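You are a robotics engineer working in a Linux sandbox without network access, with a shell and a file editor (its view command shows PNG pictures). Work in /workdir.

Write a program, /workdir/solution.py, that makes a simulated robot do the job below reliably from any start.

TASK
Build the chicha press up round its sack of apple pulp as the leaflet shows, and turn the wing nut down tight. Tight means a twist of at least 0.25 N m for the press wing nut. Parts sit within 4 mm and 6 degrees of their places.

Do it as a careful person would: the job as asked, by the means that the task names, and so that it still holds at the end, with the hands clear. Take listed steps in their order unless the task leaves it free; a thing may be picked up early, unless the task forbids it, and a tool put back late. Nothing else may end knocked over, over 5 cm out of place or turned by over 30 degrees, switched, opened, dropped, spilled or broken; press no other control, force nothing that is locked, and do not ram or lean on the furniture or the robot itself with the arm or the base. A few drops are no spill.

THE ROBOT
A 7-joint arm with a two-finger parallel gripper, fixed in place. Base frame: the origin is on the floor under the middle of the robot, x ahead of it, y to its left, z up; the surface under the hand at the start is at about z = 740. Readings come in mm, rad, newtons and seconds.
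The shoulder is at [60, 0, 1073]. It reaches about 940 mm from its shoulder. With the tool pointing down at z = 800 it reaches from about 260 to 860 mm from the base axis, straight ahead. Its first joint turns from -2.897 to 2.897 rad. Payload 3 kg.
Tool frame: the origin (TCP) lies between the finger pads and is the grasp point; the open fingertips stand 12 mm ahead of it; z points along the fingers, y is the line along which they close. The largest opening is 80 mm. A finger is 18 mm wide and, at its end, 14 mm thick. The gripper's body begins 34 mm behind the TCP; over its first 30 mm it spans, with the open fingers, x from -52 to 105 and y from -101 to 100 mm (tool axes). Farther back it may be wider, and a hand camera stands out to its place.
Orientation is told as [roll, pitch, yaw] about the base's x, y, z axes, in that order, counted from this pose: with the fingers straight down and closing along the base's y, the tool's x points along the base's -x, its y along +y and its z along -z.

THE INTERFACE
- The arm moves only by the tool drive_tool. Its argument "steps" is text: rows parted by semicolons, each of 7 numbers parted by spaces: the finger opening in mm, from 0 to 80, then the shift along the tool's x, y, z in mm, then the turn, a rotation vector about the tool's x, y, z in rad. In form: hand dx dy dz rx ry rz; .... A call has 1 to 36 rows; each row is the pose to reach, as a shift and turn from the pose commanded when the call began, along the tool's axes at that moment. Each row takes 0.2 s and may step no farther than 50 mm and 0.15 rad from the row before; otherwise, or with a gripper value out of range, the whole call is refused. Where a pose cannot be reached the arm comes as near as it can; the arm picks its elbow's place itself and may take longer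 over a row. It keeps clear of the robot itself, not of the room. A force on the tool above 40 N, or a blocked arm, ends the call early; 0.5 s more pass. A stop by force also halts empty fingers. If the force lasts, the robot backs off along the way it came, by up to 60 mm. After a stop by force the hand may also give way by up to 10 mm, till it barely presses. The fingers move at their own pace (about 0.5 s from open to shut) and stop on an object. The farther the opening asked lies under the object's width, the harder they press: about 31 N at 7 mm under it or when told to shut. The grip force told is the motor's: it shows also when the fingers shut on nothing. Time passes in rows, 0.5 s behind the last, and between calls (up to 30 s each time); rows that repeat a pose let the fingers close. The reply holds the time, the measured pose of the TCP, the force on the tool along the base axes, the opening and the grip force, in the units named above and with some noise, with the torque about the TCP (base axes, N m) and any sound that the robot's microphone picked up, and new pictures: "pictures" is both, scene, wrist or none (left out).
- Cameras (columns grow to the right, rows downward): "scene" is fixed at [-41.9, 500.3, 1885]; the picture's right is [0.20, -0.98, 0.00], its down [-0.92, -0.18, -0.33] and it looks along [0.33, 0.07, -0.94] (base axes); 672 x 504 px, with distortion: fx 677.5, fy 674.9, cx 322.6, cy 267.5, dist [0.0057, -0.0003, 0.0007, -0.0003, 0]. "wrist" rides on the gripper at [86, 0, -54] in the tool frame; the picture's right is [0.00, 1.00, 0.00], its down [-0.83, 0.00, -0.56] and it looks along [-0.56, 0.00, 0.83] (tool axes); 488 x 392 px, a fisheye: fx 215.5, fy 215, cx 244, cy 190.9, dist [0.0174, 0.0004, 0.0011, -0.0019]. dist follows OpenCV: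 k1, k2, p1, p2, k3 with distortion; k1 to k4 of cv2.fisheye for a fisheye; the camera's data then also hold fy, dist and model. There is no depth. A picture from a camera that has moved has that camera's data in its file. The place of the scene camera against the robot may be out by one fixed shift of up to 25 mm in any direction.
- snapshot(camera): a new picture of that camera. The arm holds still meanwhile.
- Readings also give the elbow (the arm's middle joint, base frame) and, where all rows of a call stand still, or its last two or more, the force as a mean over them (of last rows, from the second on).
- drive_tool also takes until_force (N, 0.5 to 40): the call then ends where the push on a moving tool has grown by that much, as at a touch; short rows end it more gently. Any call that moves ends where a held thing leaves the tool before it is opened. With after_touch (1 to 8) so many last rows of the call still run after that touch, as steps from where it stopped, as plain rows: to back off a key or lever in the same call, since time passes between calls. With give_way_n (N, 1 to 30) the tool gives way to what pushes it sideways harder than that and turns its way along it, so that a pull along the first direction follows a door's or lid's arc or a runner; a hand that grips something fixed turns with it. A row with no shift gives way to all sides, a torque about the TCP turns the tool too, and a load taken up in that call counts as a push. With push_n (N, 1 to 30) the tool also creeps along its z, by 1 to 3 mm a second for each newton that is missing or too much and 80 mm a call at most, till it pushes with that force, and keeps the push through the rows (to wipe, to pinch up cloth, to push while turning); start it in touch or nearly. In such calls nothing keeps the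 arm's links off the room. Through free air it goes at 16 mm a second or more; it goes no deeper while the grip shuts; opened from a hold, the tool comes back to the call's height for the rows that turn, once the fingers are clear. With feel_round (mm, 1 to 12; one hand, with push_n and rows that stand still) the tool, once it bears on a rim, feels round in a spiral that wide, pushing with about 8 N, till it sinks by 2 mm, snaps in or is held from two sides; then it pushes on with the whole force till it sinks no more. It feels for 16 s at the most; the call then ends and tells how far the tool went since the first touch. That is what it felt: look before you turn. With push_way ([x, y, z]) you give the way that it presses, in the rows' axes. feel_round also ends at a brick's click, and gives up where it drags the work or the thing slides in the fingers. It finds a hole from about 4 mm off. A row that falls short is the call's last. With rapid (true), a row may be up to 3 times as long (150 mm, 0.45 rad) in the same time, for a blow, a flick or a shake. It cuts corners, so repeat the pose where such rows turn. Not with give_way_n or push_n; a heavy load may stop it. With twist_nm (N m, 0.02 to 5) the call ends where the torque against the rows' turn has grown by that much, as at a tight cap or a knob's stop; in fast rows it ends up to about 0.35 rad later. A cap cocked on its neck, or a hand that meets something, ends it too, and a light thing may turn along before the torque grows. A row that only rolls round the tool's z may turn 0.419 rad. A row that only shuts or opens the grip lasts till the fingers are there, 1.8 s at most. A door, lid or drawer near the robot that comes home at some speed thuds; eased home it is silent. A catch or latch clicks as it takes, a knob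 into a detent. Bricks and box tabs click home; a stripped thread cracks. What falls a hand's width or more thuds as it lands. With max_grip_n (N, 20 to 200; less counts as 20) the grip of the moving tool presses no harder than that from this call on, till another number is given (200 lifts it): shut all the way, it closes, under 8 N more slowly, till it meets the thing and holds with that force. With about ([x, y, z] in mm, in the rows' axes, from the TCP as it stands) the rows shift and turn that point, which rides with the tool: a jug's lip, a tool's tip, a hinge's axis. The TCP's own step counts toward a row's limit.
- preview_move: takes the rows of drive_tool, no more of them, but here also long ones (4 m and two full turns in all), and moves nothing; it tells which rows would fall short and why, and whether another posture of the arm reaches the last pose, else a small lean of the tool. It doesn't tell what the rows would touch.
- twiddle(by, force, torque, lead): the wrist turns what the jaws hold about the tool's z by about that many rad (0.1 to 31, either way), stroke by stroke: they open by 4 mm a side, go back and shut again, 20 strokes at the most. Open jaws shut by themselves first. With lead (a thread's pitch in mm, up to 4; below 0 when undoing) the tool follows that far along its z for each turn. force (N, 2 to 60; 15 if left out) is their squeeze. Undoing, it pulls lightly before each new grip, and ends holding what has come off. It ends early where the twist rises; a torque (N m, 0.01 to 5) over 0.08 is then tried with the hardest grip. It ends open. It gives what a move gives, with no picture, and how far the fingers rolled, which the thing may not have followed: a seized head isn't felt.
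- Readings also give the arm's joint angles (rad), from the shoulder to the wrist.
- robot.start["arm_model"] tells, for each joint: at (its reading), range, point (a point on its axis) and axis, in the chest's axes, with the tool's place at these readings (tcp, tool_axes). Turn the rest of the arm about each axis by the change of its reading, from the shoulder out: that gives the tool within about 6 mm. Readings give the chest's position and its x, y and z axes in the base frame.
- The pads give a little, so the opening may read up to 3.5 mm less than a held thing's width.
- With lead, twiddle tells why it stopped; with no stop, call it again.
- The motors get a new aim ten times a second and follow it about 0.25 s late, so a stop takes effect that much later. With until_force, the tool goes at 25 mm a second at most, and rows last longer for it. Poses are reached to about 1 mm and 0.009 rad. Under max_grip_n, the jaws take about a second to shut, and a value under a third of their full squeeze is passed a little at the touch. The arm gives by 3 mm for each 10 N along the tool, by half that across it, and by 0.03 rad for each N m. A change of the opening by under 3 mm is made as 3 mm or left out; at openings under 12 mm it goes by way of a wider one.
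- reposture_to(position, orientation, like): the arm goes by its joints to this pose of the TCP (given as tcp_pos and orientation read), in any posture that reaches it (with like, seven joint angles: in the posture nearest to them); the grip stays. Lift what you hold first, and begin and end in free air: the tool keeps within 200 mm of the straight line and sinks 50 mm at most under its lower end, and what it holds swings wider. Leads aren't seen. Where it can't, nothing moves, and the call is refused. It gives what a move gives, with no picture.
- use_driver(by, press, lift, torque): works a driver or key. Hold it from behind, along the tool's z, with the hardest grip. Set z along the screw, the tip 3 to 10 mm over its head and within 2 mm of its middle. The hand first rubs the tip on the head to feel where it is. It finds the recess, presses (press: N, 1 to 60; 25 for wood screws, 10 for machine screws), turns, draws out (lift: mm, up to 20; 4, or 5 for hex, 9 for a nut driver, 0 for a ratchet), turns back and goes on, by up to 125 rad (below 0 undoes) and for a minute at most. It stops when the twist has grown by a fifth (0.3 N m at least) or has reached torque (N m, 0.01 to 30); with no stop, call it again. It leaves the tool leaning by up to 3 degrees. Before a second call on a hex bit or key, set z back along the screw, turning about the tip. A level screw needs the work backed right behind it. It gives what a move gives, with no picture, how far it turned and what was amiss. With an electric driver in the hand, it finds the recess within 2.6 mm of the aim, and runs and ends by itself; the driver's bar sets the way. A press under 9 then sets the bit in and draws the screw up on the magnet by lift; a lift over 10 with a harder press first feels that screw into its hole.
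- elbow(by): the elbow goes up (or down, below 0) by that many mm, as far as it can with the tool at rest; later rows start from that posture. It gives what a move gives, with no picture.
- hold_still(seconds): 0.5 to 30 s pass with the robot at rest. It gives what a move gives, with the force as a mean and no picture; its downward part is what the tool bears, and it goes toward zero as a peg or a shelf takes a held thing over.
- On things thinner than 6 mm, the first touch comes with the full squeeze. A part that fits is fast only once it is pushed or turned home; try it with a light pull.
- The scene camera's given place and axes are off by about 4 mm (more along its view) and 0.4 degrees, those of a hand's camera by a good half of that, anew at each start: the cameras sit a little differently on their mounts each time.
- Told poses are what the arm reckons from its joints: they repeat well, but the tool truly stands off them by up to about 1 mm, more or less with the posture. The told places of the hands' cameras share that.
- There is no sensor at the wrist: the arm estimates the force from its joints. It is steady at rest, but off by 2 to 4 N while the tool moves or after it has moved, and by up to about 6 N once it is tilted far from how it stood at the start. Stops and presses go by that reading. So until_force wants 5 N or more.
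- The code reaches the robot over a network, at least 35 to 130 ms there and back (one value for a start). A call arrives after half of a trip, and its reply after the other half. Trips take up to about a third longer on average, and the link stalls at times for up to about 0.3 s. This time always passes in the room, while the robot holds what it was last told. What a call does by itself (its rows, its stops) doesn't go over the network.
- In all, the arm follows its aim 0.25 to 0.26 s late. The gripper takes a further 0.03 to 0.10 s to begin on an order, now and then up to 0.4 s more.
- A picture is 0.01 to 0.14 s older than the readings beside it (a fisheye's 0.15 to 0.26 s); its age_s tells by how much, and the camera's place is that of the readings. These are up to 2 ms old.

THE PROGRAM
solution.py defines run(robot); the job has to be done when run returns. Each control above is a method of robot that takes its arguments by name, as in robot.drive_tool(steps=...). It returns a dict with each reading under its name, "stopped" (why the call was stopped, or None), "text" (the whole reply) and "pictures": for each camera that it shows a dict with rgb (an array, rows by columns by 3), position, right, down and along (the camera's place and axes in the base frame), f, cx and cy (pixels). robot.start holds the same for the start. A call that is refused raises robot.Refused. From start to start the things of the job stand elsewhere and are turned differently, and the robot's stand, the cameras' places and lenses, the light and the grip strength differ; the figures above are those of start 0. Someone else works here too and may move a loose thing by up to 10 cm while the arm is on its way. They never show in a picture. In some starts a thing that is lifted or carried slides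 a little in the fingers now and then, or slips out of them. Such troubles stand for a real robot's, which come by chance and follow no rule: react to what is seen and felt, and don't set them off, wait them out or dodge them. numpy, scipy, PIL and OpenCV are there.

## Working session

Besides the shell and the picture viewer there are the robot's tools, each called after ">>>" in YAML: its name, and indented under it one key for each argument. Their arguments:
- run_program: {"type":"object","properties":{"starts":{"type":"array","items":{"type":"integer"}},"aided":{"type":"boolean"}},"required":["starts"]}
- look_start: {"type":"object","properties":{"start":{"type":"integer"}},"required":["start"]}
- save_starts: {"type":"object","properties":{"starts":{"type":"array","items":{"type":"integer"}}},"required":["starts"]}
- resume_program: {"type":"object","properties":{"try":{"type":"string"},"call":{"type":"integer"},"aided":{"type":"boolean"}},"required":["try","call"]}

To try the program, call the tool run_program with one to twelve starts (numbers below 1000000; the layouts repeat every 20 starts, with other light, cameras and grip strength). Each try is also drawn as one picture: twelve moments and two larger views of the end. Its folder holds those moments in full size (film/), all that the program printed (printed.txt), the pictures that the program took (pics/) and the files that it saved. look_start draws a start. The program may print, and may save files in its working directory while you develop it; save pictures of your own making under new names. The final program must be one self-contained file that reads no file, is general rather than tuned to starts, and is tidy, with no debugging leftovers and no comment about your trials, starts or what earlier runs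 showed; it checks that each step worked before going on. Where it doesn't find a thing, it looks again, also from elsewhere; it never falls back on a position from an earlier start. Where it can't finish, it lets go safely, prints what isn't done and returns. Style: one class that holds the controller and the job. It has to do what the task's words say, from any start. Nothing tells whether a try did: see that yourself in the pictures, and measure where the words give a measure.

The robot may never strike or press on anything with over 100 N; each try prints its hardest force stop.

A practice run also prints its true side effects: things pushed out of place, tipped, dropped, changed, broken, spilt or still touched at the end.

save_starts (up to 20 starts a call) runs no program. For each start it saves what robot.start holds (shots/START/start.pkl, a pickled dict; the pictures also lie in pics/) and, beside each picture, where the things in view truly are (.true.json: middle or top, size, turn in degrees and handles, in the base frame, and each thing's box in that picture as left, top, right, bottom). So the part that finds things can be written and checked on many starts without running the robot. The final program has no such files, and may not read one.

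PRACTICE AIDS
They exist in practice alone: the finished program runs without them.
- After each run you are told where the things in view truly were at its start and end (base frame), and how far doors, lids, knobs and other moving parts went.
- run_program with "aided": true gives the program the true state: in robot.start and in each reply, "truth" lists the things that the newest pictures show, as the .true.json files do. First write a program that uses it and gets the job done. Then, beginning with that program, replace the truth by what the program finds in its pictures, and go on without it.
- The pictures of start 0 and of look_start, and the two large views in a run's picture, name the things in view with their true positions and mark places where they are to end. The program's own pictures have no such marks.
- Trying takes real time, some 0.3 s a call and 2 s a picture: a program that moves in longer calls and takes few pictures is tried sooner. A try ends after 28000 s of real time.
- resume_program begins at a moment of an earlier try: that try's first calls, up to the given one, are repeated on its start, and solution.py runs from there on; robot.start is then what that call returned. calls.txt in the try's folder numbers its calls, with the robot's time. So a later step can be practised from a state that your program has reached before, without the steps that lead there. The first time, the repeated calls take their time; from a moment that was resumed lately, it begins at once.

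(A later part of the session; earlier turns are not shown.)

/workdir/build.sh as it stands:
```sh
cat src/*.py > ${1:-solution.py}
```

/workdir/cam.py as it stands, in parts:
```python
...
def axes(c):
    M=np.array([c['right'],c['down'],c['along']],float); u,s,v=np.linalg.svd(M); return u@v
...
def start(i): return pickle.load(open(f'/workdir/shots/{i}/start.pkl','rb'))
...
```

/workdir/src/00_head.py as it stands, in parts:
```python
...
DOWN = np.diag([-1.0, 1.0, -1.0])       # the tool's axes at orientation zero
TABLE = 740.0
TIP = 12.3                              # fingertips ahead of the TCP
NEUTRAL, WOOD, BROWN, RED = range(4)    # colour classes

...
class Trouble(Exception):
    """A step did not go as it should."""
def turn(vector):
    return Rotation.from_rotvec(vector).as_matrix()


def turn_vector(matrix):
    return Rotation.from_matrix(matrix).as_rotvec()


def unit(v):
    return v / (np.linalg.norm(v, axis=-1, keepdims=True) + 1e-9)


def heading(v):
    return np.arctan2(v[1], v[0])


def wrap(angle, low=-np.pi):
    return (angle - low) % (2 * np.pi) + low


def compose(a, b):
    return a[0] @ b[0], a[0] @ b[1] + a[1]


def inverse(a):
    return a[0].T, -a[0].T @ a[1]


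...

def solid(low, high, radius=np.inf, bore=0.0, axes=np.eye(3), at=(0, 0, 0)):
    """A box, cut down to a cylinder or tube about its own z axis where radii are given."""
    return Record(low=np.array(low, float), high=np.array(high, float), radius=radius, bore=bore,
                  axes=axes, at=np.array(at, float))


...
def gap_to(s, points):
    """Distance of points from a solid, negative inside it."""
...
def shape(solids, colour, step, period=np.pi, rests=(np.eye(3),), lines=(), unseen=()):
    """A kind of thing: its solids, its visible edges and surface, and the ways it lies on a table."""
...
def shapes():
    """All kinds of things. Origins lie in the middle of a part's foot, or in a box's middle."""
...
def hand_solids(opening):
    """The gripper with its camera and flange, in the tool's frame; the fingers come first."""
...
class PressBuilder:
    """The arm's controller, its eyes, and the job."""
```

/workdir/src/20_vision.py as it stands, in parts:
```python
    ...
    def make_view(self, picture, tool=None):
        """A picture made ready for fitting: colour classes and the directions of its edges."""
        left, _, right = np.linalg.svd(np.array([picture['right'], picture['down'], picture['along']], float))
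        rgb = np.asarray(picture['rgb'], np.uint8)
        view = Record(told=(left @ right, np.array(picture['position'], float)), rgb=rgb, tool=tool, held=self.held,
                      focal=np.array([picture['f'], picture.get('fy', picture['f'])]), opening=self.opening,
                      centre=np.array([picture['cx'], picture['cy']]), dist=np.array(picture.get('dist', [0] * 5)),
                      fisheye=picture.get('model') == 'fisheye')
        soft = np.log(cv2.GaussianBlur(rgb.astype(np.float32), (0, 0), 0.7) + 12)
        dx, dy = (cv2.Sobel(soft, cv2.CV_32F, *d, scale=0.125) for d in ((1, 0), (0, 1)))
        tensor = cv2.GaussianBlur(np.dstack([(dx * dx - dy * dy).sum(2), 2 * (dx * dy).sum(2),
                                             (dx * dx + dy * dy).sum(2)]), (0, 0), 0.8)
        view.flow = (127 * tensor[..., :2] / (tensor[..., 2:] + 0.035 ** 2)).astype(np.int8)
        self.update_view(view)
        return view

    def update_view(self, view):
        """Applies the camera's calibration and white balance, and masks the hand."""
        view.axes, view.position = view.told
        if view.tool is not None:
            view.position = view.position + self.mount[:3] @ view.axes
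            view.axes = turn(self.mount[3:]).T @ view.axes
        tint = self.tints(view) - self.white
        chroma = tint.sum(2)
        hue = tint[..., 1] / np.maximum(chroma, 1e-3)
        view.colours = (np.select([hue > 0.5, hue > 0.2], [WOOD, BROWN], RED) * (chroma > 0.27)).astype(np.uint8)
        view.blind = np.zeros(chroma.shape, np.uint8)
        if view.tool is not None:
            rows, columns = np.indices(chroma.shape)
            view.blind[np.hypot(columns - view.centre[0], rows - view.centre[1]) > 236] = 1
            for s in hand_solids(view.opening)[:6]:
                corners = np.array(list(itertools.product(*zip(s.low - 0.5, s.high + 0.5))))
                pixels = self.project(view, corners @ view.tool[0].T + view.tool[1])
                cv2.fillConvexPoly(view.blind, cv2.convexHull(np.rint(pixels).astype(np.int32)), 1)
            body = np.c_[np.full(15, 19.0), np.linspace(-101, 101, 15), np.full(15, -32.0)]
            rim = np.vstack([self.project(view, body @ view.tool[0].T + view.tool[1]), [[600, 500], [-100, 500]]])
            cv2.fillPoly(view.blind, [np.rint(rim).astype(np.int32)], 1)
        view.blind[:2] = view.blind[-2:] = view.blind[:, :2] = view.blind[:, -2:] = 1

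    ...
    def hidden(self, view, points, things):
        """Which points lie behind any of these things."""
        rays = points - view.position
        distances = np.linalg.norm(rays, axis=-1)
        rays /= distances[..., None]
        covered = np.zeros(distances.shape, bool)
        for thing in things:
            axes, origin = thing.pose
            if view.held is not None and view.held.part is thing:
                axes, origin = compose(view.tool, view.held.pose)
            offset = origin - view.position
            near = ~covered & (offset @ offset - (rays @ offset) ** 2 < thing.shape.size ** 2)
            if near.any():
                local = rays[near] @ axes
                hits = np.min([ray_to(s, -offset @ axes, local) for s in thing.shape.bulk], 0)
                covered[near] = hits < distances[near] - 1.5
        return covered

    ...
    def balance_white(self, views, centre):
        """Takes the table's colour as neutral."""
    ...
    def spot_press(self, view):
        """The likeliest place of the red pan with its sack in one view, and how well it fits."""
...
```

```bash
cd /workdir && python - <<'E'
import cam,json
s=cam.start(3); p=s['pictures']['wrist']
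print({k:(v if k!='rgb' else v.shape) for k,v in p.items()})
print(s['arm_model']['tcp'],s['arm_model']['tool_axes'],s['arm_model']['point'][0],s['arm_model']['range'][6])
import numpy as np
for i in range(0,40,3):
    s=cam.start(i); p=s['pictures']['wrist']; R=np.array(s['arm_model']['tool_axes']).T; 
    print(i,((np.array(p['position'])-s['tcp_pos'])@R).round(2),(cam.axes(p)@R).round(4).tolist(),s['arm_model']['point'][0],round(p['f'],1))
E
```

```text
{'position': array([ 121. ,  403.2, 1172.9]), 'right': array([0.0042, 1.    , 0.0017]), 'down': array([ 0.8272, -0.0045,  0.5619]), 'along': array([ 0.5619, -0.0009, -0.8272]), 'f': 215.5, 'cx': 244.0, 'cy': 190.9, 'fy': 215.0, 'dist': array([ 0.0174,  0.0004,  0.0011, -0.0019]), 'model': 'fisheye', 'age_s': 0.178, 'rgb': (392, 488, 3)}
[206.5, 403.1, 45.7] [[-1.0, 0.0039, 0.0014], [0.0039, 1.0, 0.0024], [-0.0014, 0.0024, -1.0]] [60.0, 0.0, 0.0] [-3.64774, 2.07694]
0 [ 85.77  -0.28 -53.94] [[-0.0003, 1.0, -0.0005], [-0.8272, -0.0005, -0.5619], [-0.5619, 0.0002, 0.8272]] [60.0, 0.0, 0.0] 215.5
3 [ 85.58  -0.   -53.98] [[-0.0003, 1.0, 0.0007], [-0.8264, 0.0001, -0.5631], [-0.5631, -0.0007, 0.8264]] [60.0, 0.0, 0.0] 215.5
6 [ 85.85   0.27 -54.13] [[-0.0002, 1.0, -0.0014], [-0.8269, -0.001, -0.5624], [-0.5624, 0.0011, 0.8269]] [60.0, 0.0, 0.0] 215.5
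9 [ 85.55   0.28 -54.21] [[0.0004, 1.0, -0.0004], [-0.827, 0.0001, -0.5623], [-0.5622, 0.0006, 0.827]] [60.0, 0.0, 0.0] 215.5
12 [ 85.79  -0.27 -54.42] [[0.0008, 1.0, 0.0013], [-0.8266, 0.0014, -0.5627], [-0.5627, -0.0006, 0.8266]] [60.0, 0.0, 0.0] 215.5
15 [ 85.52   0.15 -54.12] [[-0.0001, 1.0, 0.0005], [-0.8277, 0.0002, -0.5612], [-0.5612, -0.0005, 0.8277]] [60.0, 0.0, 0.0] 215.5
18 [ 85.14  -0.09 -54.13] [[0.0003, 1.0, -0.0012], [-0.8257, -0.0004, -0.5641], [-0.5641, 0.0012, 0.8257]] [60.0, 0.0, 0.0] 215.5
21 [ 85.47   0.1  -54.21] [[0.0007, 1.0, -0.0003], [-0.8275, 0.0004, -0.5615], [-0.5615, 0.0006, 0.8275]] [60.0, 0.0, 0.0] 215.5
24 [ 8.582e+01  2.000e-02 -5.396e+01] [[-0.0009, 1.0, -0.0001], [-0.8261, -0.0009, -0.5635], [-0.5635, -0.0004, 0.8261]] [60.0, 0.0, 0.0] 215.5
27 [ 8.581e+01 -4.000e-02 -5.398e+01] [[-0.0012, 1.0, -0.0], [-0.8274, -0.001, -0.5617], [-0.5616, -0.0007, 0.8274]] [60.0, 0.0, 0.0] 215.5
30 [ 8.575e+01 -7.000e-02 -5.433e+01] [[0.0001, 1.0, 0.0003], [-0.8265, 0.0003, -0.5629], [-0.5629, -0.0002, 0.8265]] [60.0, 0.0, 0.0] 215.5
33 [ 8.569e+01  6.000e-02 -5.441e+01] [[0.0001, 1.0, 0.0001], [-0.827, 0.0001, -0.5622], [-0.5622, -0.0, 0.827]] [60.0, 0.0, 0.0] 215.5
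36 [ 85.55  -0.17 -54.11] [[-0.0001, 1.0, -0.0016], [-0.8271, -0.001, -0.5621], [-0.5621, 0.0013, 0.8271]] [60.0, 0.0, 0.0] 215.5
39 [ 8.552e+01 -6.000e-02 -5.407e+01] [[-0.0001, 1.0, -0.0004], [-0.8273, -0.0004, -0.5617], [-0.5617, 0.0003, 0.8273]] [60.0, 0.0, 0.0] 215.5
```

```bash
cd /workdir && cat > src/10_arm.py <<'E'

    def __init__(self, robot):
        self.robot = robot
        self.shapes = shapes()
        self.things, self.views, self.held = [], [], None
        self.mount, self.white = np.zeros(6), np.zeros(2)
        self.random = np.random.default_rng(0)
        self.note(robot.start)
        self.asked = self.opening
        self.lens = compose(inverse(self.tool), camera_pose(robot.start['pictures']['wrist']))
        self.shoulder = np.add(robot.start['chest position'], robot.start['arm_model']['point'][0])
        self.roll_range = robot.start['arm_model']['range'][6]

    # ------------------------------------------------------------------ moving

    def note(self, reply):
        """Takes in a reply's readings and tells whether the call was stopped."""
        self.set_tool((Rotation.from_euler('xyz', reply['orientation']).as_matrix() @ DOWN, np.array(reply['tcp_pos'], float)))
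        self.opening, self.joints, self.reply = reply['grip_width'], np.array(reply['joint angles']), reply
        return bool(reply['stopped'])

    def set_tool(self, pose):
        self.tool = pose
        if self.held:
            self.held.part.pose = compose(pose, self.held.pose)

    def send(self, rows, **limits):
        steps = ';'.join(' '.join(f'{v:.4f}' for v in (self.asked, *row)) for row in rows)
        return self.note(self.robot.drive_tool(steps=steps, **limits))

    def drive(self, poses, pace=45.0, **limits):
        """Takes the tool through poses at a pace in mm per row; tells whether it was stopped."""
        path, last = [], self.tool
        for pose in poses:
            shift, spin = pose[1] - last[1], turn_vector(pose[0] @ last[0].T)
            count = max(1, int(np.ceil(max(np.linalg.norm(shift) / pace, np.linalg.norm(spin) / 0.125))))
            path += [(turn(spin * k / count) @ last[0], last[1] + shift * k / count) for k in range(1, count + 1)]
            last = pose
        while path:
            local = [compose(inverse(self.tool), pose) for pose in path[:36]]
            rows = list(itertools.takewhile(lambda row: np.linalg.norm(row[3:]) < 1.8,
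                                            (np.r_[shift, turn_vector(axes)] for axes, shift in local)))
            if np.linalg.norm(rows[0][:3]) > 50 or np.linalg.norm(rows[0][3:]) > 0.15:
                raise Trouble('the arm does not follow its path')
            if self.send(rows, **limits):
                return True
            path = path[len(rows):]
        return False

    def settle(self, pose, tolerance=0.5):
        """Corrects the tool's pose till the held part, or the TCP, is where it should be."""
        point = self.held.pose[1] if self.held else np.zeros(3)
        for _ in range(3):
            if np.linalg.norm((self.tool[0] - pose[0]) @ point + self.tool[1] - pose[1]) < tolerance:
                break
            self.drive([pose, pose], 10)

    def set_opening(self, width):
        self.asked = float(np.clip(width, 0, 80))
        self.send([np.zeros(6)] * 2)

    def look(self):
        """A new view from the hand camera."""
        picture = self.robot.snapshot(camera='wrist')['pictures']['wrist']
        self.set_tool(compose(camera_pose(picture), inverse(self.lens)))
        return self.make_view(picture, self.tool)

    def posture(self, axes, points):
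        """How the arm stands, elbow up, for one tool pose or many, and how much that strains it."""
        along = axes[..., 2]
        foot = points - HAND_LENGTH * along - self.shoulder
        fore = unit(foot * [1, 1, 0])
        for _ in range(6):
            link = unit(fore - (fore * along).sum(-1, keepdims=True) * along)
            wrist = foot - WRIST_OFFSET * link
            reach, out = np.linalg.norm(wrist, axis=-1), unit(wrist * [1, 1, 0])
            pitch = np.arcsin(wrist[..., 2] / reach) - FOREARM_KINK - np.arccos(
                np.clip((reach ** 2 + FOREARM ** 2 - UPPER_ARM ** 2) / (2 * reach * FOREARM), -1, 1))
            fore = np.cos(pitch)[..., None] * out + np.sin(pitch)[..., None] * Z
        side = np.cross(link, along)
        bend = np.arccos(np.clip((fore * along).sum(-1), -1, 1))
        twist = np.arccos(np.clip((side * np.cross(Z, out)).sum(-1), -1, 1))
        middle = np.mean(self.roll_range)
        roll = wrap(np.arctan2((axes[..., 0] * side).sum(-1), -(axes[..., 0] * link).sum(-1)), middle - np.pi)
        excess = np.maximum([(reach - 685) / 10, (260 - reach) / 20, (0.45 - bend) / 0.15, (twist - 1.0) / 0.3,
                             (abs(roll - middle) - np.ptp(self.roll_range) / 2 + 0.3) / 0.25], 0)
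        strain = np.where(excess[:4].max(0) > 2.2, np.inf, (excess ** 2).sum(0))
        wrist = wrist + self.shoulder
        balls = np.stack([wrist, wrist + 75 * side, wrist + 65 * side - 90 * fore, wrist - 130 * fore, wrist - 230 * fore], -2)
        return Record(strain=strain, reach=reach, roll=roll, balls=balls)

    def to_polar(self, pose, roll=None):
        """A tool pose as azimuth, radius and height round the shoulder, lean (two numbers) and spin."""
        offset = pose[1] - self.shoulder
        axes = turn(-heading(offset) * Z) @ pose[0]
        lean = unit(np.cross(-Z, axes[:, 2])) * np.arccos(np.clip(-axes[2, 2], -1, 1))
        roll = self.posture(*pose).roll if roll is None else roll
        spin = wrap(heading(-turn(-lean) @ axes[:, 0]), -roll - np.pi)
        return np.array([heading(offset), np.hypot(*offset[:2]), pose[1][2], lean[0], lean[1], spin])

    def from_polar(self, polar):
        azimuth, radius, height, forward, sideways, spin = polar
        facing = turn(azimuth * Z)
        return (facing @ turn([forward, sideways, 0]) @ turn(spin * Z) @ DOWN,
                self.shoulder * [1, 1, 0] + facing @ (radius, 0, height))

    def cloud(self, without=()):
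        """Points on all the things that stand about."""
        skipped = [*without, self.held and self.held.part]
        return np.vstack([np.full((1, 3), 1e4)] + [t.shape.cloud @ t.pose[0].T + t.pose[1] for t in self.things
                                                   if not any(t is other for other in skipped)])

    def room(self, pose, opening, cloud):
        """The gaps that the fingers, and the rest of the hand and arm, keep from a cloud and from the table."""
        local = (cloud - pose[1]) @ pose[0]
        balls = self.posture(*pose).balls
        tall = cloud[cloud[:, 2] > balls[:, 2].min() - 90]
        arm = np.linalg.norm(tall[:, None] - balls, axis=2).min(initial=balls[:, 2].min() - TABLE) - 68
        solids, gaps = hand_solids(opening), []
        for group in (solids[:6], solids[6:]):
            low, high = np.min([s.low for s in group], 0), np.max([s.high for s in group], 0)
            near = local[((local > low - 25) & (local < high + 25)).all(1)]
            lowest = min(np.minimum(pose[0][2] * s.low, pose[0][2] * s.high).sum() for s in group)
            gaps.append(min([gap_to(s, near).min(initial=25) for s in group] + [pose[1][2] + lowest - TABLE + 2.5]))
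        return gaps[0], min(gaps[1], arm)

    def free_gap(self, pose, cloud):
        """The gap that the hand and what it holds keep from everything else."""
        gap = min(self.room(pose, self.opening, cloud))
        if self.held:
            axes, origin = compose(pose, self.held.pose)
            kind = self.held.part.shape
            near = (cloud[np.linalg.norm(cloud - origin, axis=1) < kind.size + 25] - origin) @ axes
            gap = min([gap, (kind.cloud @ axes[2]).min() + origin[2] - TABLE] + [gap_to(s, near).min(initial=25) for s in kind.bulk])
        return gap

    def sweep(self, first, last):
        """Poses between two polar ones, drawn in where they would be out of reach."""
        change = last - first
        length = np.linalg.norm(change[:3] * [max(first[1], last[1]), 1, 1])
        count = int(np.ceil(max(length / 40, (abs(change[0] + change[5]) + np.linalg.norm(change[3:5])) / 0.115, 1)))
        poses = []
        for k in range(1, count + 1):
            polar = first + change * k / count
            for _ in range(3):
                reach = self.posture(*self.from_polar(polar)).reach
                polar[1] += np.clip(reach, 215, 708) - reach
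            poses.append(self.from_polar(polar))
        return poses

    def route(self, goal):
        """The lowest path to a pose that goes up, across and down with room to spare."""
        first, last = self.to_polar(self.tool, self.joints[6]), self.to_polar(goal)
        cloud = self.cloud()
        margin = min(20, self.free_gap(self.tool, cloud) - 1, self.free_gap(goal, cloud) - 1)
        for height in np.arange(max(first[2], last[2]), max(first[2], last[2], TABLE + 450) + 1, 25):
            up, down = first.copy(), last.copy()
            up[2] = down[2] = height
            across = self.sweep(up, down)
            spare = margin if len(across) < 3 else 20
            if all(self.free_gap(pose, cloud) > spare for pose in across[1:-1]):
                break
        return (self.sweep(first, up) + [self.from_polar(up)][:0] + across + across[-1:] + self.sweep(down, last))[:-1] + [goal, goal]

    def travel(self, goal, opening=None):
        """Goes through free air to a pose."""
        self.asked = self.asked if opening is None else opening
        stopped = self.drive(self.route(goal))
        if stopped or np.linalg.norm(self.tool[1] - goal[1]) > 8:
            raise Trouble(f'the arm did not get to its goal ({self.reply["stopped"]})')

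E
python - <<'E'
import re
p='/workdir/src/00_head.py'; s=open(p).read()
s=s.replace("""NEUTRAL, WOOD""","""UPPER_ARM, FOREARM, FOREARM_KINK, WRIST_OFFSET, HAND_LENGTH = 326.6, 392.8, 0.212, 88.0, 207.0
NEUTRAL, WOOD""",1)
s=s.replace('''def solid(low''','''def camera_pose(picture):
    left, _, right = np.linalg.svd(np.array([picture['right'], picture['down'], picture['along']], float).T)
    return left @ right, np.array(picture['position'], float)


def solid(low''',1)
open(p,'w').write(s)
p='/workdir/src/20_vision.py'; s=open(p).read()
s=s.replace("""        left, _, right = np.linalg.svd(np.array([picture['right'], picture['down'], picture['along']], float))
""","")
s=s.replace("told=(left @ right, np.array(picture['position'], float)), rgb=rgb, tool=tool, held=self.held,","told=camera_pose(picture), rgb=rgb, tool=tool,")
s=s.replace("view.axes, view.position = view.told","view.axes, view.position = view.told[0].T, view.told[1]")
s=s.replace("""            if view.held is not None and view.held.part is thing:
                axes, origin = compose(view.tool, view.held.pose)
""","")
open(p,'w').write(s)
E
cat > dev_survey.py <<'E'

def run(robot):
    b=PressBuilder(robot)
    v=b.make_view(robot.start['pictures']['wrist'],b.tool); sc=b.make_view(robot.start['pictures']['scene'])
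    b.balance_white([v],b.tool[1])
    sp=[b.spot_press(v),b.spot_press(sc)]
    at=max(sp,key=lambda s:s[0])[1]
    off=at-b.shoulder; az,r=heading(off),np.hypot(*off[:2])
    print(sp)
    H=TABLE+310
    P=[(0,r-110,0),(0,r+20,1.4),(0,r+70,2.9),(.45,640,.8),(.8,600,0),(.75,380,.4),(.3,360,0),(-.3,360,0),(-.75,380,-.4),(-1.15,430,0),(-1.1,640,-.5),(-.75,640,.4),(-.38,640,-.6),(0,r+20,-1.4)]
    for a,rr,spin in P:
        g=b.from_polar([az+a,rr,H,0,0,spin]); b.travel(g); b.look()
        print(b.reply['time'],(b.tool[1]-g[1]).round(1),b.joints,round(float(b.posture(*g).roll),2))
E
bash build.sh && cat dev_survey.py >> solution.py && python -c "
import solution,cam,types,numpy as np
r=types.SimpleNamespace(start=cam.start(0)); b=solution.PressBuilder(r); print(b.posture(*b.tool), b.joints, b.lens); print(len(b.route(b.from_polar([0,500,1050,0,0,2.5]))))"
```

```text
namespace(strain=array(0.), reach=np.float64(472.26536013530193), roll=np.float64(0.8733923308170679), balls=array([[ 313.88376135,  302.75397777, 1331.56734954],
       [ 256.39536142,  350.92120254, 1331.5191823 ],
       [ 210.49168411,  280.59752339, 1365.39295272],
       [ 236.50660969,  210.45198081, 1380.48685238],
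       [ 176.9857238 ,  139.45044469, 1418.11723918]])) [ 0.831 -0.23   0.038  2.189  0.009  1.183  0.866] (array([[-3.62090889e-04, -8.26954253e-01, -5.62269092e-01],
       [ 9.99997988e-01, -1.40876963e-03,  1.42796019e-03],
       [-1.97296537e-03, -5.62267444e-01,  8.26953100e-01]]), array([ 85.8       ,  -0.35389984, -53.89967305]))
27
```

```bash
cd /workdir && sed -i 's/^    print(sp)/    log=open("log.txt","w"); print(sp,file=log)/; s/roll),2))$/roll),2),file=log,flush=True)/' dev_survey.py && bash build.sh && cat dev_survey.py >> solution.py
```

```text
(no output)
```

>>> run_program:
  starts: [0,1,2,3,4,5,6,7,8,9]

```text
start 0: the program ran to its end; ended at 46 s after 28 calls; force stops 0; side effects: none; picture: runs/010_start0/film.png
truly, at the start (base frame, mm): oak stave middle [205.0, 477.0, 797.0], turned -48.0 degrees; oak stave middle [403.0, 653.0, 797.0], turned -103.0 degrees; oak stave middle [273.0, 800.0, 797.0], turned -46.0 degrees; oak stave middle [312.0, 705.0, 797.0], turned -133.0 degrees; oak stave middle [433.0, 579.0, 797.0], turned -78.0 degrees; oak stave middle [226.0, 759.0, 797.0], turned 136.0 degrees; oak stave middle [167.0, 357.0, 797.0], turned 107.0 degrees; oak stave middle [369.0, 690.0, 797.0], turned -172.0 degrees; oak stave middle [173.0, 428.0, 757.0], turned 44.0 degrees; oak stave middle [158.0, 839.0, 797.0], turned -129.0 degrees; iron hoop middle [692.0, 358.0, 749.0], turned 15.0 degrees; half plate middle [300.0, 341.0, 755.0], turned -81.0 degrees; press block middle [545.0, 474.0, 762.0], turned -73.0 degrees; half plate middle [392.0, 190.0, 755.0], turned 124.0 degrees; press block middle [420.0, 410.0, 762.0], turned 161.0 degrees; thrust washer middle [188.0, 418.0, 746.0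], turned 127.0 degrees
truly, at the end (base frame, mm): oak stave middle [205.0, 477.0, 797.0], turned -48.0 degrees; oak stave middle [403.0, 653.0, 797.0], turned -103.0 degrees; oak stave middle [273.0, 800.0, 797.0], turned -46.0 degrees; oak stave middle [312.0, 705.0, 797.0], turned -133.0 degrees; oak stave middle [433.0, 579.0, 797.0], turned -78.0 degrees; oak stave middle [226.0, 759.0, 797.0], turned 136.0 degrees; oak stave middle [167.0, 357.0, 797.0], turned 107.0 degrees; oak stave middle [369.0, 690.0, 797.0], turned -172.0 degrees; oak stave middle [173.0, 428.0, 757.0], turned 44.0 degrees; oak stave middle [158.0, 839.0, 797.0], turned -129.0 degrees; iron hoop middle [692.0, 358.0, 749.0], turned 15.0 degrees; half plate middle [300.0, 341.0, 755.0], turned -81.0 degrees; press block middle [545.0, 474.0, 762.0], turned -73.0 degrees; half plate middle [392.0, 190.0, 755.0], turned 124.0 degrees; press block middle [420.0, 410.0, 762.0], turned 161.0 degrees; thrust washer middle [188.0, 418.0, 746.0], turned 127.0 degrees

start 1: the program ran to its end; ended at 44 s after 28 calls; force stops 0; side effects: none; picture: runs/010_start1/film.png
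truly, at the start (base frame, mm): oak stave middle [371.0, 574.0, 797.0], turned 6.0 degrees; oak stave middle [395.0, 154.0, 797.0], turned 130.0 degrees; oak stave middle [428.0, 592.0, 797.0], turned 7.0 degrees; oak stave middle [509.0, 371.0, 797.0], turned 28.0 degrees; oak stave middle [434.0, 285.0, 797.0], turned 88.0 degrees; oak stave middle [619.0, 561.0, 797.0], turned -51.0 degrees; oak stave middle [398.0, 328.0, 797.0], turned 69.0 degrees; oak stave middle [341.0, 475.0, 797.0], turned -91.0 degrees; oak stave middle [678.0, 346.0, 797.0], turned 172.0 degrees; oak stave middle [731.0, 570.0, 797.0], turned -57.0 degrees; iron hoop middle [674.0, -149.0, 749.0], turned 128.0 degrees; half plate middle [471.0, 44.0, 755.0], turned 43.0 degrees; press block middle [788.0, 203.0, 762.0], turned 113.0 degrees; half plate middle [435.0, -152.0, 755.0], turned -82.0 degrees; press block middle [356.0, -135.0, 762.0], turned -161.0 degrees; thrust washer middle [622.0, 30.0, 746.0], turned 13.0 degrees
truly, at the end (base frame, mm): oak stave middle [371.0, 574.0, 797.0], turned 6.0 degrees; oak stave middle [395.0, 154.0, 797.0], turned 130.0 degrees; oak stave middle [428.0, 592.0, 797.0], turned 7.0 degrees; oak stave middle [509.0, 371.0, 797.0], turned 28.0 degrees; oak stave middle [434.0, 285.0, 797.0], turned 88.0 degrees; oak stave middle [619.0, 561.0, 797.0], turned -51.0 degrees; oak stave middle [398.0, 328.0, 797.0], turned 69.0 degrees; oak stave middle [341.0, 475.0, 797.0], turned -91.0 degrees; oak stave middle [678.0, 346.0, 797.0], turned 172.0 degrees; oak stave middle [731.0, 570.0, 797.0], turned -57.0 degrees; iron hoop middle [674.0, -149.0, 749.0], turned 128.0 degrees; half plate middle [471.0, 44.0, 755.0], turned 43.0 degrees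; press block middle [788.0, 203.0, 762.0], turned 113.0 degrees; half plate middle [435.0, -152.0, 755.0], turned -82.0 degrees; press block middle [356.0, -135.0, 762.0], turned -161.0 degrees; thrust washer middle [622.0, 30.0, 746.0], turned 13.0 degrees

start 2: the program ran to its end; ended at 44 s after 28 calls; force stops 0; side effects: none; picture: runs/010_start2/film.png
truly, at the start (base frame, mm): oak stave middle [407.0, 426.0, 797.0], turned -151.0 degrees; oak stave middle [404.0, 532.0, 797.0], turned 60.0 degrees; oak stave middle [564.0, 597.0, 797.0], turned 146.0 degrees; oak stave middle [645.0, 352.0, 797.0], turned 169.0 degrees; oak stave middle [699.0, 339.0, 797.0], turned 126.0 degrees; oak stave middle [586.0, 354.0, 797.0], turned 155.0 degrees; oak stave middle [412.0, 343.0, 797.0], turned -57.0 degrees; oak stave middle [770.0, 496.0, 797.0], turned 149.0 degrees; oak stave middle [498.0, 354.0, 797.0], turned -26.0 degrees; oak stave middle [698.0, 570.0, 797.0], turned 93.0 degrees; iron hoop middle [863.0, -137.0, 749.0], turned 116.0 degrees; half plate middle [553.0, -108.0, 755.0], turned 99.0 degrees; press block middle [474.0, 116.0, 762.0], turned 129.0 degrees; half plate middle [506.0, -246.0, 755.0], turned 150.0 degrees; press block middle [801.0, 231.0, 762.0], turned 137.0 degrees; thrust washer middle [759.0, 50.0, 746.0], turned 83.0 degrees
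truly, at the end (base frame, mm): oak stave middle [407.0, 426.0, 797.0], turned -151.0 degrees; oak stave middle [404.0, 532.0, 797.0], turned 60.0 degrees; oak stave middle [564.0, 597.0, 797.0], turned 146.0 degrees; oak stave middle [645.0, 352.0, 797.0], turned 169.0 degrees; oak stave middle [699.0, 339.0, 797.0], turned 126.0 degrees; oak stave middle [586.0, 354.0, 797.0], turned 155.0 degrees; oak stave middle [412.0, 343.0, 797.0], turned -57.0 degrees; oak stave middle [770.0, 496.0, 797.0], turned 149.0 degrees; oak stave middle [498.0, 354.0, 797.0], turned -26.0 degrees; oak stave middle [698.0, 570.0, 797.0], turned 93.0 degrees; iron hoop middle [863.0, -137.0, 749.0], turned 116.0 degrees; half plate middle [553.0, -108.0, 755.0], turned 99.0 degrees; press block middle [474.0, 116.0, 762.0], turned 129.0 degrees; half plate middle [506.0, -246.0, 755.0], turned 150.0 degrees; press block middle [801.0, 231.0, 762.0], turned 137.0 degrees; thrust washer middle [759.0, 50.0, 746.0], turned 83.0 degrees

start 3: the program ran to its end; ended at 46 s after 28 calls; force stops 0; side effects: none; picture: runs/010_start3/film.png
truly, at the start (base frame, mm): oak stave middle [271.0, 569.0, 797.0], turned 157.0 degrees; oak stave middle [424.0, 367.0, 797.0], turned -166.0 degrees; oak stave middle [642.0, 562.0, 797.0], turned -4.0 degrees; oak stave middle [256.0, 492.0, 797.0], turned 133.0 degrees; oak stave middle [637.0, 398.0, 797.0], turned 19.0 degrees; oak stave middle [254.0, 357.0, 797.0], turned 106.0 degrees; oak stave middle [240.0, 294.0, 797.0], turned -81.0 degrees; oak stave middle [265.0, 534.0, 797.0], turned 3.0 degrees; oak stave middle [334.0, 369.0, 797.0], turned -162.0 degrees; oak stave middle [406.0, 567.0, 797.0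], turned 173.0 degrees; iron hoop middle [475.0, -158.0, 749.0], turned -79.0 degrees; half plate middle [464.0, 70.0, 755.0], turned -26.0 degrees; press block middle [693.0, -26.0, 762.0], turned 163.0 degrees; half plate middle [294.0, -238.0, 755.0], turned 84.0 degrees; press block middle [604.0, 97.0, 762.0], turned 138.0 degrees; thrust washer middle [321.0, 289.0, 746.0], turned 4.0 degrees
truly, at the end (base frame, mm): oak stave middle [271.0, 569.0, 797.0], turned 157.0 degrees; oak stave middle [424.0, 367.0, 797.0], turned -166.0 degrees; oak stave middle [642.0, 562.0, 797.0], turned -4.0 degrees; oak stave middle [256.0, 492.0, 797.0], turned 133.0 degrees; oak stave middle [637.0, 398.0, 797.0], turned 19.0 degrees; oak stave middle [254.0, 357.0, 797.0], turned 106.0 degrees; oak stave middle [240.0, 294.0, 797.0], turned -81.0 degrees; oak stave middle [265.0, 534.0, 797.0], turned 3.0 degrees; oak stave middle [334.0, 369.0, 797.0], turned -162.0 degrees; oak stave middle [406.0, 567.0, 797.0], turned 173.0 degrees; iron hoop middle [475.0, -158.0, 749.0], turned -79.0 degrees; half plate middle [464.0, 70.0, 755.0], turned -26.0 degrees; press block middle [693.0, -26.0, 762.0], turned 163.0 degrees; half plate middle [294.0, -238.0, 755.0], turned 84.0 degrees; press block middle [604.0, 97.0, 762.0], turned 138.0 degrees; thrust washer middle [321.0, 289.0, 746.0], turned 4.0 degrees

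start 4: the program crashed; ended at 1 s after 1 calls; force stops 0; side effects: none; picture: runs/010_start4/film.png
truly, at the start (base frame, mm): oak stave middle [659.0, 368.0, 797.0], turned 74.0 degrees; oak stave middle [357.0, 434.0, 797.0], turned 107.0 degrees; oak stave middle [341.0, 309.0, 797.0], turned 44.0 degrees; oak stave middle [687.0, 234.0, 797.0], turned -135.0 degrees; oak stave middle [425.0, 429.0, 797.0], turned -6.0 degrees; oak stave middle [681.0, 540.0, 797.0], turned -24.0 degrees; oak stave middle [528.0, 686.0, 797.0], turned -17.0 degrees; oak stave middle [320.0, 539.0, 797.0], turned -16.0 degrees; oak stave middle [391.0, 360.0, 797.0], turned 82.0 degrees; oak stave middle [296.0, 592.0, 797.0], turned 55.0 degrees; iron hoop middle [704.0, -101.0, 749.0], turned -122.0 degrees; half plate middle [385.0, 150.0, 755.0], turned -116.0 degrees; press block middle [715.0, 122.0, 762.0], turned 53.0 degrees; half plate middle [449.0, -164.0, 755.0], turned -92.0 degrees; press block middle [550.0, 123.0, 762.0], turned -93.0 degrees; thrust washer middle [386.0, 279.0, 746.0], turned 20.0 degrees
truly, at the end (base frame, mm): oak stave middle [659.0, 368.0, 797.0], turned 74.0 degrees; oak stave middle [357.0, 434.0, 797.0], turned 107.0 degrees; oak stave middle [341.0, 309.0, 797.0], turned 44.0 degrees; oak stave middle [687.0, 234.0, 797.0], turned -135.0 degrees; oak stave middle [425.0, 429.0, 797.0], turned -6.0 degrees; oak stave middle [681.0, 540.0, 797.0], turned -24.0 degrees; oak stave middle [528.0, 686.0, 797.0], turned -17.0 degrees; oak stave middle [320.0, 539.0, 797.0], turned -16.0 degrees; oak stave middle [391.0, 360.0, 797.0], turned 82.0 degrees; oak stave middle [296.0, 592.0, 797.0], turned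 55.0 degrees; iron hoop middle [704.0, -101.0, 749.0], turned -122.0 degrees; half plate middle [385.0, 150.0, 755.0], turned -116.0 degrees; press block middle [715.0, 122.0, 762.0], turned 53.0 degrees; half plate middle [449.0, -164.0, 755.0], turned -92.0 degrees; press block middle [550.0, 123.0, 762.0], turned -93.0 degrees; thrust washer middle [386.0, 279.0, 746.0], turned 20.0 degrees
Traceback (most recent call last):
  File "solution.py", line 669, in run
    g=b.from_polar([az+a,rr,H,0,0,spin]); b.travel(g); b.look()
                                          ~~~~~~~~^^^
  File "solution.py", line 398, in travel
    stopped = self.drive(self.route(goal))
  File "solution.py", line 275, in drive
    if self.send(rows, **limits):
       ~~~~~~~~~^^^^^^^^^^^^^^^^
  File "solution.py", line 259, in send
    return self.note(self.robot.drive_tool(steps=steps, **limits))
                     ~~~~~~~~~~~~~~~~~~~~~^^^^^^^^^^^^^^^^^^^^^^^
Refused: 80.1 is not a number from 0 to 80

start 5: the program ran to its end; ended at 47 s after 28 calls; force stops 0; side effects: none; picture: runs/010_start5/film.png
truly, at the start (base frame, mm): oak stave middle [3.0, 535.0, 797.0], turned -21.0 degrees; oak stave middle [102.0, 406.0, 797.0], turned 118.0 degrees; oak stave middle [239.0, 462.0, 797.0], turned -124.0 degrees; oak stave middle [386.0, 593.0, 797.0], turned 138.0 degrees; oak stave middle [49.0, 486.0, 797.0], turned 47.0 degrees; oak stave middle [415.0, 551.0, 797.0], turned 123.0 degrees; oak stave middle [191.0, 420.0, 797.0], turned 125.0 degrees; oak stave middle [137.0, 713.0, 756.0], turned 139.0 degrees; oak stave middle [70.0, 592.0, 797.0], turned -73.0 degrees; oak stave middle [288.0, 728.0, 797.0], turned 46.0 degrees; iron hoop middle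 [769.0, 357.0, 749.0], turned 24.0 degrees; half plate middle [554.0, 300.0, 755.0], turned 136.0 degrees; press block middle [645.0, 499.0, 762.0], turned 151.0 degrees; half plate middle [675.0, 5.0, 755.0], turned 134.0 degrees; press block middle [567.0, 429.0, 762.0], turned -135.0 degrees; thrust washer middle [367.0, 230.0, 746.0], turned -69.0 degrees
truly, at the end (base frame, mm): oak stave middle [3.0, 535.0, 797.0], turned -21.0 degrees; oak stave middle [102.0, 406.0, 797.0], turned 118.0 degrees; oak stave middle [239.0, 462.0, 797.0], turned -124.0 degrees; oak stave middle [386.0, 593.0, 797.0], turned 138.0 degrees; oak stave middle [49.0, 486.0, 797.0], turned 47.0 degrees; oak stave middle [415.0, 551.0, 797.0], turned 123.0 degrees; oak stave middle [191.0, 420.0, 797.0], turned 125.0 degrees; oak stave middle [137.0, 713.0, 756.0], turned 139.0 degrees; oak stave middle [70.0, 592.0, 797.0], turned -73.0 degrees; oak stave middle [288.0, 728.0, 797.0], turned 46.0 degrees; iron hoop middle [769.0, 357.0, 749.0], turned 24.0 degrees; half plate middle [554.0, 300.0, 755.0], turned 136.0 degrees; press block middle [645.0, 499.0, 762.0], turned 151.0 degrees; half plate middle [675.0, 5.0, 755.0], turned 134.0 degrees; press block middle [567.0, 429.0, 762.0], turned -135.0 degrees; thrust washer middle [367.0, 230.0, 746.0], turned -69.0 degrees

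start 6: the program ran to its end; ended at 45 s after 28 calls; force stops 0; side effects: none; picture: runs/010_start6/film.png
truly, at the start (base frame, mm): oak stave middle [466.0, 398.0, 797.0], turned -61.0 degrees; oak stave middle [674.0, 379.0, 797.0], turned -68.0 degrees; oak stave middle [466.0, 610.0, 797.0], turned -171.0 degrees; oak stave middle [659.0, 158.0, 797.0], turned 170.0 degrees; oak stave middle [647.0, 130.0, 797.0], turned -5.0 degrees; oak stave middle [370.0, 302.0, 797.0], turned 59.0 degrees; oak stave middle [384.0, 517.0, 797.0], turned -179.0 degrees; oak stave middle [724.0, 302.0, 797.0], turned -152.0 degrees; oak stave middle [396.0, 622.0, 797.0], turned -69.0 degrees; oak stave middle [718.0, 340.0, 797.0], turned -32.0 degrees; iron hoop middle [647.0, -194.0, 749.0], turned -167.0 degrees; half plate middle [464.0, 45.0, 755.0], turned -89.0 degrees; press block middle [800.0, 299.0, 762.0], turned -114.0 degrees; half plate middle [403.0, -115.0, 755.0], turned 79.0 degrees; press block middle [628.0, -33.0, 762.0], turned -11.0 degrees; thrust washer middle [642.0, 69.0, 746.0], turned -39.0 degrees
truly, at the end (base frame, mm): oak stave middle [466.0, 398.0, 797.0], turned -61.0 degrees; oak stave middle [674.0, 379.0, 797.0], turned -68.0 degrees; oak stave middle [466.0, 610.0, 797.0], turned -171.0 degrees; oak stave middle [659.0, 158.0, 797.0], turned 170.0 degrees; oak stave middle [647.0, 130.0, 797.0], turned -5.0 degrees; oak stave middle [370.0, 302.0, 797.0], turned 59.0 degrees; oak stave middle [384.0, 517.0, 797.0], turned -179.0 degrees; oak stave middle [724.0, 302.0, 797.0], turned -152.0 degrees; oak stave middle [396.0, 622.0, 797.0], turned -69.0 degrees; oak stave middle [718.0, 340.0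, 797.0], turned -32.0 degrees; iron hoop middle [647.0, -194.0, 749.0], turned -167.0 degrees; half plate middle [464.0, 45.0, 755.0], turned -89.0 degrees; press block middle [800.0, 299.0, 762.0], turned -114.0 degrees; half plate middle [403.0, -115.0, 755.0], turned 79.0 degrees; press block middle [628.0, -33.0, 762.0], turned -11.0 degrees; thrust washer middle [642.0, 69.0, 746.0], turned -39.0 degrees

start 7: the program ran to its end; ended at 46 s after 28 calls; force stops 0; side effects: none; picture: runs/010_start7/film.png
truly, at the start (base frame, mm): oak stave middle [268.0, 343.0, 797.0], turned -154.0 degrees; oak stave middle [315.0, 295.0, 797.0], turned -19.0 degrees; oak stave middle [345.0, 390.0, 797.0], turned -41.0 degrees; oak stave middle [636.0, 601.0, 797.0], turned -111.0 degrees; oak stave middle [587.0, 227.0, 797.0], turned 90.0 degrees; oak stave middle [253.0, 559.0, 797.0], turned 177.0 degrees; oak stave middle [273.0, 603.0, 797.0], turned 62.0 degrees; oak stave middle [412.0, 611.0, 797.0], turned 178.0 degrees; oak stave middle [645.0, 467.0, 797.0], turned 20.0 degrees; oak stave middle [569.0, 391.0, 797.0], turned -128.0 degrees; iron hoop middle [614.0, -134.0, 749.0], turned 2.0 degrees; half plate middle [316.0, 172.0, 755.0], turned 134.0 degrees; press block middle [557.0, 29.0, 762.0], turned 40.0 degrees; half plate middle [444.0, -149.0, 755.0], turned 117.0 degrees; press block middle [645.0, 77.0, 762.0], turned 24.0 degrees; thrust washer middle [699.0, 252.0, 746.0], turned -42.0 degrees
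truly, at the end (base frame, mm): oak stave middle [268.0, 343.0, 797.0], turned -154.0 degrees; oak stave middle [315.0, 295.0, 797.0], turned -19.0 degrees; oak stave middle [345.0, 390.0, 797.0], turned -41.0 degrees; oak stave middle [636.0, 601.0, 797.0], turned -111.0 degrees; oak stave middle [587.0, 227.0, 797.0], turned 90.0 degrees; oak stave middle [253.0, 559.0, 797.0], turned 177.0 degrees; oak stave middle [273.0, 603.0, 797.0], turned 62.0 degrees; oak stave middle [412.0, 611.0, 797.0], turned 178.0 degrees; oak stave middle [645.0, 467.0, 797.0], turned 20.0 degrees; oak stave middle [569.0, 391.0, 797.0], turned -128.0 degrees; iron hoop middle [614.0, -134.0, 749.0], turned 2.0 degrees; half plate middle [316.0, 172.0, 755.0], turned 134.0 degrees; press block middle [557.0, 29.0, 762.0], turned 40.0 degrees; half plate middle [444.0, -149.0, 755.0], turned 117.0 degrees; press block middle [645.0, 77.0, 762.0], turned 24.0 degrees; thrust washer middle [699.0, 252.0, 746.0], turned -42.0 degrees

start 8: the program crashed; ended at 1 s after 1 calls; force stops 0; side effects: none; picture: runs/010_start8/film.png
truly, at the start (base frame, mm): oak stave middle [238.0, 519.0, 797.0], turned -82.0 degrees; oak stave middle [378.0, 761.0, 797.0], turned 3.0 degrees; oak stave middle [266.0, 339.0, 797.0], turned -51.0 degrees; oak stave middle [37.0, 542.0, 797.0], turned 85.0 degrees; oak stave middle [380.0, 665.0, 797.0], turned 93.0 degrees; oak stave middle [284.0, 772.0, 797.0], turned -129.0 degrees; oak stave middle [323.0, 804.0, 797.0], turned 16.0 degrees; oak stave middle [154.0, 420.0, 797.0], turned 169.0 degrees; oak stave middle [59.0, 653.0, 797.0], turned 42.0 degrees; oak stave middle [134.0, 725.0, 797.0], turned 148.0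 degrees; iron hoop middle [698.0, 242.0, 749.0], turned 39.0 degrees; half plate middle [475.0, 185.0, 755.0], turned 36.0 degrees; press block middle [626.0, 545.0, 762.0], turned 141.0 degrees; half plate middle [571.0, 111.0, 755.0], turned -55.0 degrees; press block middle [636.0, 408.0, 762.0], turned 71.0 degrees; thrust washer middle [301.0, 397.0, 746.0], turned -82.0 degrees
truly, at the end (base frame, mm): oak stave middle [238.0, 519.0, 797.0], turned -82.0 degrees; oak stave middle [378.0, 761.0, 797.0], turned 3.0 degrees; oak stave middle [266.0, 339.0, 797.0], turned -51.0 degrees; oak stave middle [37.0, 542.0, 797.0], turned 85.0 degrees; oak stave middle [380.0, 665.0, 797.0], turned 93.0 degrees; oak stave middle [284.0, 772.0, 797.0], turned -129.0 degrees; oak stave middle [323.0, 804.0, 797.0], turned 16.0 degrees; oak stave middle [154.0, 420.0, 797.0], turned 169.0 degrees; oak stave middle [59.0, 653.0, 797.0], turned 42.0 degrees; oak stave middle [134.0, 725.0, 797.0], turned 148.0 degrees; iron hoop middle [698.0, 242.0, 749.0], turned 39.0 degrees; half plate middle [475.0, 185.0, 755.0], turned 36.0 degrees; press block middle [626.0, 545.0, 762.0], turned 141.0 degrees; half plate middle [571.0, 111.0, 755.0], turned -55.0 degrees; press block middle [636.0, 408.0, 762.0], turned 71.0 degrees; thrust washer middle [301.0, 397.0, 746.0], turned -82.0 degrees
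Traceback (most recent call last):
  File "solution.py", line 669, in run
    g=b.from_polar([az+a,rr,H,0,0,spin]); b.travel(g); b.look()
                                          ~~~~~~~~^^^
  File "solution.py", line 398, in travel
    stopped = self.drive(self.route(goal))
  File "solution.py", line 275, in drive
    if self.send(rows, **limits):
       ~~~~~~~~~^^^^^^^^^^^^^^^^
  File "solution.py", line 259, in send
    return self.note(self.robot.drive_tool(steps=steps, **limits))
                     ~~~~~~~~~~~~~~~~~~~~~^^^^^^^^^^^^^^^^^^^^^^^
Refused: 80.1 is not a number from 0 to 80

start 9: the program crashed; ended at 1 s after 1 calls; force stops 0; side effects: none; picture: runs/010_start9/film.png
truly, at the start (base frame, mm): oak stave middle [353.0, -404.0, 784.0], turned -90.0 degrees; oak stave middle [443.0, -456.0, 797.0], turned 51.0 degrees; oak stave middle [374.0, -309.0, 797.0], turned 146.0 degrees; oak stave middle [555.0, -339.0, 797.0], turned 160.0 degrees; oak stave middle [640.0, -682.0, 797.0], turned 116.0 degrees; oak stave middle [436.0, -660.0, 797.0], turned 96.0 degrees; oak stave middle [439.0, -352.0, 797.0], turned 3.0 degrees; oak stave middle [691.0, -569.0, 797.0], turned 86.0 degrees; oak stave middle [464.0, -531.0, 797.0], turned 92.0 degrees; oak stave middle [409.0, -378.0, 745.0], turned -155.0 degrees; iron hoop middle [-135.0, -608.0, 749.0], turned 78.0 degrees; half plate middle [200.0, -381.0, 755.0], turned -175.0 degrees; press block middle [301.0, -688.0, 762.0], turned -99.0 degrees; half plate middle [94.0, -587.0, 755.0], turned 88.0 degrees; press block middle [186.0, -697.0, 762.0], turned -62.0 degrees; thrust washer middle [21.0, -371.0, 746.0], turned 44.0 degrees
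truly, at the end (base frame, mm): oak stave middle [353.0, -404.0, 784.0], turned -90.0 degrees; oak stave middle [443.0, -456.0, 797.0], turned 51.0 degrees; oak stave middle [374.0, -309.0, 797.0], turned 146.0 degrees; oak stave middle [555.0, -339.0, 797.0], turned 160.0 degrees; oak stave middle [640.0, -682.0, 797.0], turned 116.0 degrees; oak stave middle [436.0, -660.0, 797.0], turned 96.0 degrees; oak stave middle [439.0, -352.0, 797.0], turned 3.0 degrees; oak stave middle [691.0, -569.0, 797.0], turned 86.0 degrees; oak stave middle [464.0, -531.0, 797.0], turned 92.0 degrees; oak stave middle [409.0, -378.0, 745.0], turned -155.0 degrees; iron hoop middle [-135.0, -608.0, 749.0], turned 78.0 degrees; half plate middle [200.0, -381.0, 755.0], turned -175.0 degrees; press block middle [301.0, -688.0, 762.0], turned -99.0 degrees; half plate middle [94.0, -587.0, 755.0], turned 88.0 degrees; press block middle [186.0, -697.0, 762.0], turned -62.0 degrees; thrust washer middle [21.0, -371.0, 746.0], turned 44.0 degrees
Traceback (most recent call last):
  File "solution.py", line 669, in run
    g=b.from_polar([az+a,rr,H,0,0,spin]); b.travel(g); b.look()
                                          ~~~~~~~~^^^
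  File "solution.py", line 398, in travel
    stopped = self.drive(self.route(goal))
  File "solution.py", line 275, in drive
    if self.send(rows, **limits):
       ~~~~~~~~~^^^^^^^^^^^^^^^^
  File "solution.py", line 259, in send
    return self.note(self.robot.drive_tool(steps=steps, **limits))
                     ~~~~~~~~~~~~~~~~~~~~~^^^^^^^^^^^^^^^^^^^^^^^
Refused: 80.1 is not a number from 0 to 80
```

```bash
cd /workdir; ls runs; cat runs/*_start3/log.txt
```

```text
002_start17
004_start17
005_start17
006_start13
006_start17
007_start17
008_start17
009_start17
010_start0
010_start1
010_start2
010_start3
010_start4
010_start5
010_start6
010_start7
010_start8
010_start9
[(np.float64(0.2734375), array([468., 228., 740.])), (np.float64(0.87890625), array([492., 240., 740.]))]
3.8 [ 0.  -0.4 -0. ] [ 1.018 -0.543 -0.485  2.606 -0.286  1.044  0.234] 0.0
7.9 [-0.3  0.1 -0.2] [ 1.403 -0.122 -0.878  2.217 -0.103  1.004 -1.319] -1.4
12.3 [0.3 0.5 0. ] [ 1.401  0.119 -0.92   2.032  0.113  1.047 -2.981] -2.9
16.9 [-0.9 -0.1 -0.7] [ 1.761  0.454 -0.942  1.721  0.398  1.169 -1.051] -0.8
19.6 [-0.  -0.4  0.3] [ 2.26   0.319 -1.04   1.89   0.304  1.105 -0.208] 0.0
22.4 [-0.2  0.6 -1.2] [ 2.128 -0.712 -0.806  2.597 -0.545  1.141  0.049] -0.4
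25.5 [-0.9 -0.4 -0.1] [ 1.679 -0.813 -0.799  2.644 -0.592  1.199  0.492] 0.0
28.2 [-0.9 -0.7 -0.3] [ 1.225 -0.937 -0.906  2.627 -0.723  1.297  0.609] 0.0
31.4 [ 0.2  0.3 -0.6] [ 0.864 -0.92  -0.981  2.567 -0.749  1.295  1.014] 0.4
34.1 [-1.   0.2  0.6] [ 0.719 -0.979 -1.147  2.409 -0.881  1.386  0.693] 0.0
36.9 [-0.2 -0.7  0.9] [ 1.504 -0.812 -1.751  1.676 -0.819  1.368  0.983] 0.5
40.6 [-0.   0.1 -0.8] [ 1.838 -0.946 -1.646  1.663 -0.953  1.457  0.143] -0.4
43.4 [-0.6  0.4  1. ] [ 2.213 -0.817 -1.74   1.686 -0.822  1.361  1.084] 0.6
46.4 [ 0.1 -0.7  0.1] [ 2.016 -0.55  -1.375  2.183 -0.593  1.152  1.831] 1.4
```

```bash
cd /workdir && sed -i 's/self.asked = self.opening$/self.asked = min(self.opening, 80.0)/' src/10_arm.py && python - <<'E'
p='/workdir/dev_survey.py'; s=open(p).read()
s=s.replace("b.travel(g); b.look()","""b.travel(g); j=b.joints; t=b.reply['time']
        n=np.cross(Z,unit((b.posture(*g).balls[0]-b.shoulder)*[1,1,0])); side=(np.array(b.reply['elbow'])-b.shoulder)@n
        if abs(side)>40:
            try:
                b.note(robot.elbow(by=100)); print('   elbow',round(side),j,round(b.reply['time']-t,1),b.reply['stopped'],b.reply['text'][:150].replace('\\n',' '),file=log)
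            except robot.Refused as e: print('refused',e,file=log)
        b.look()""")
open(p,'w').write(s)
E
bash build.sh && cat dev_survey.py >> solution.py
```

```text
(no output)
```

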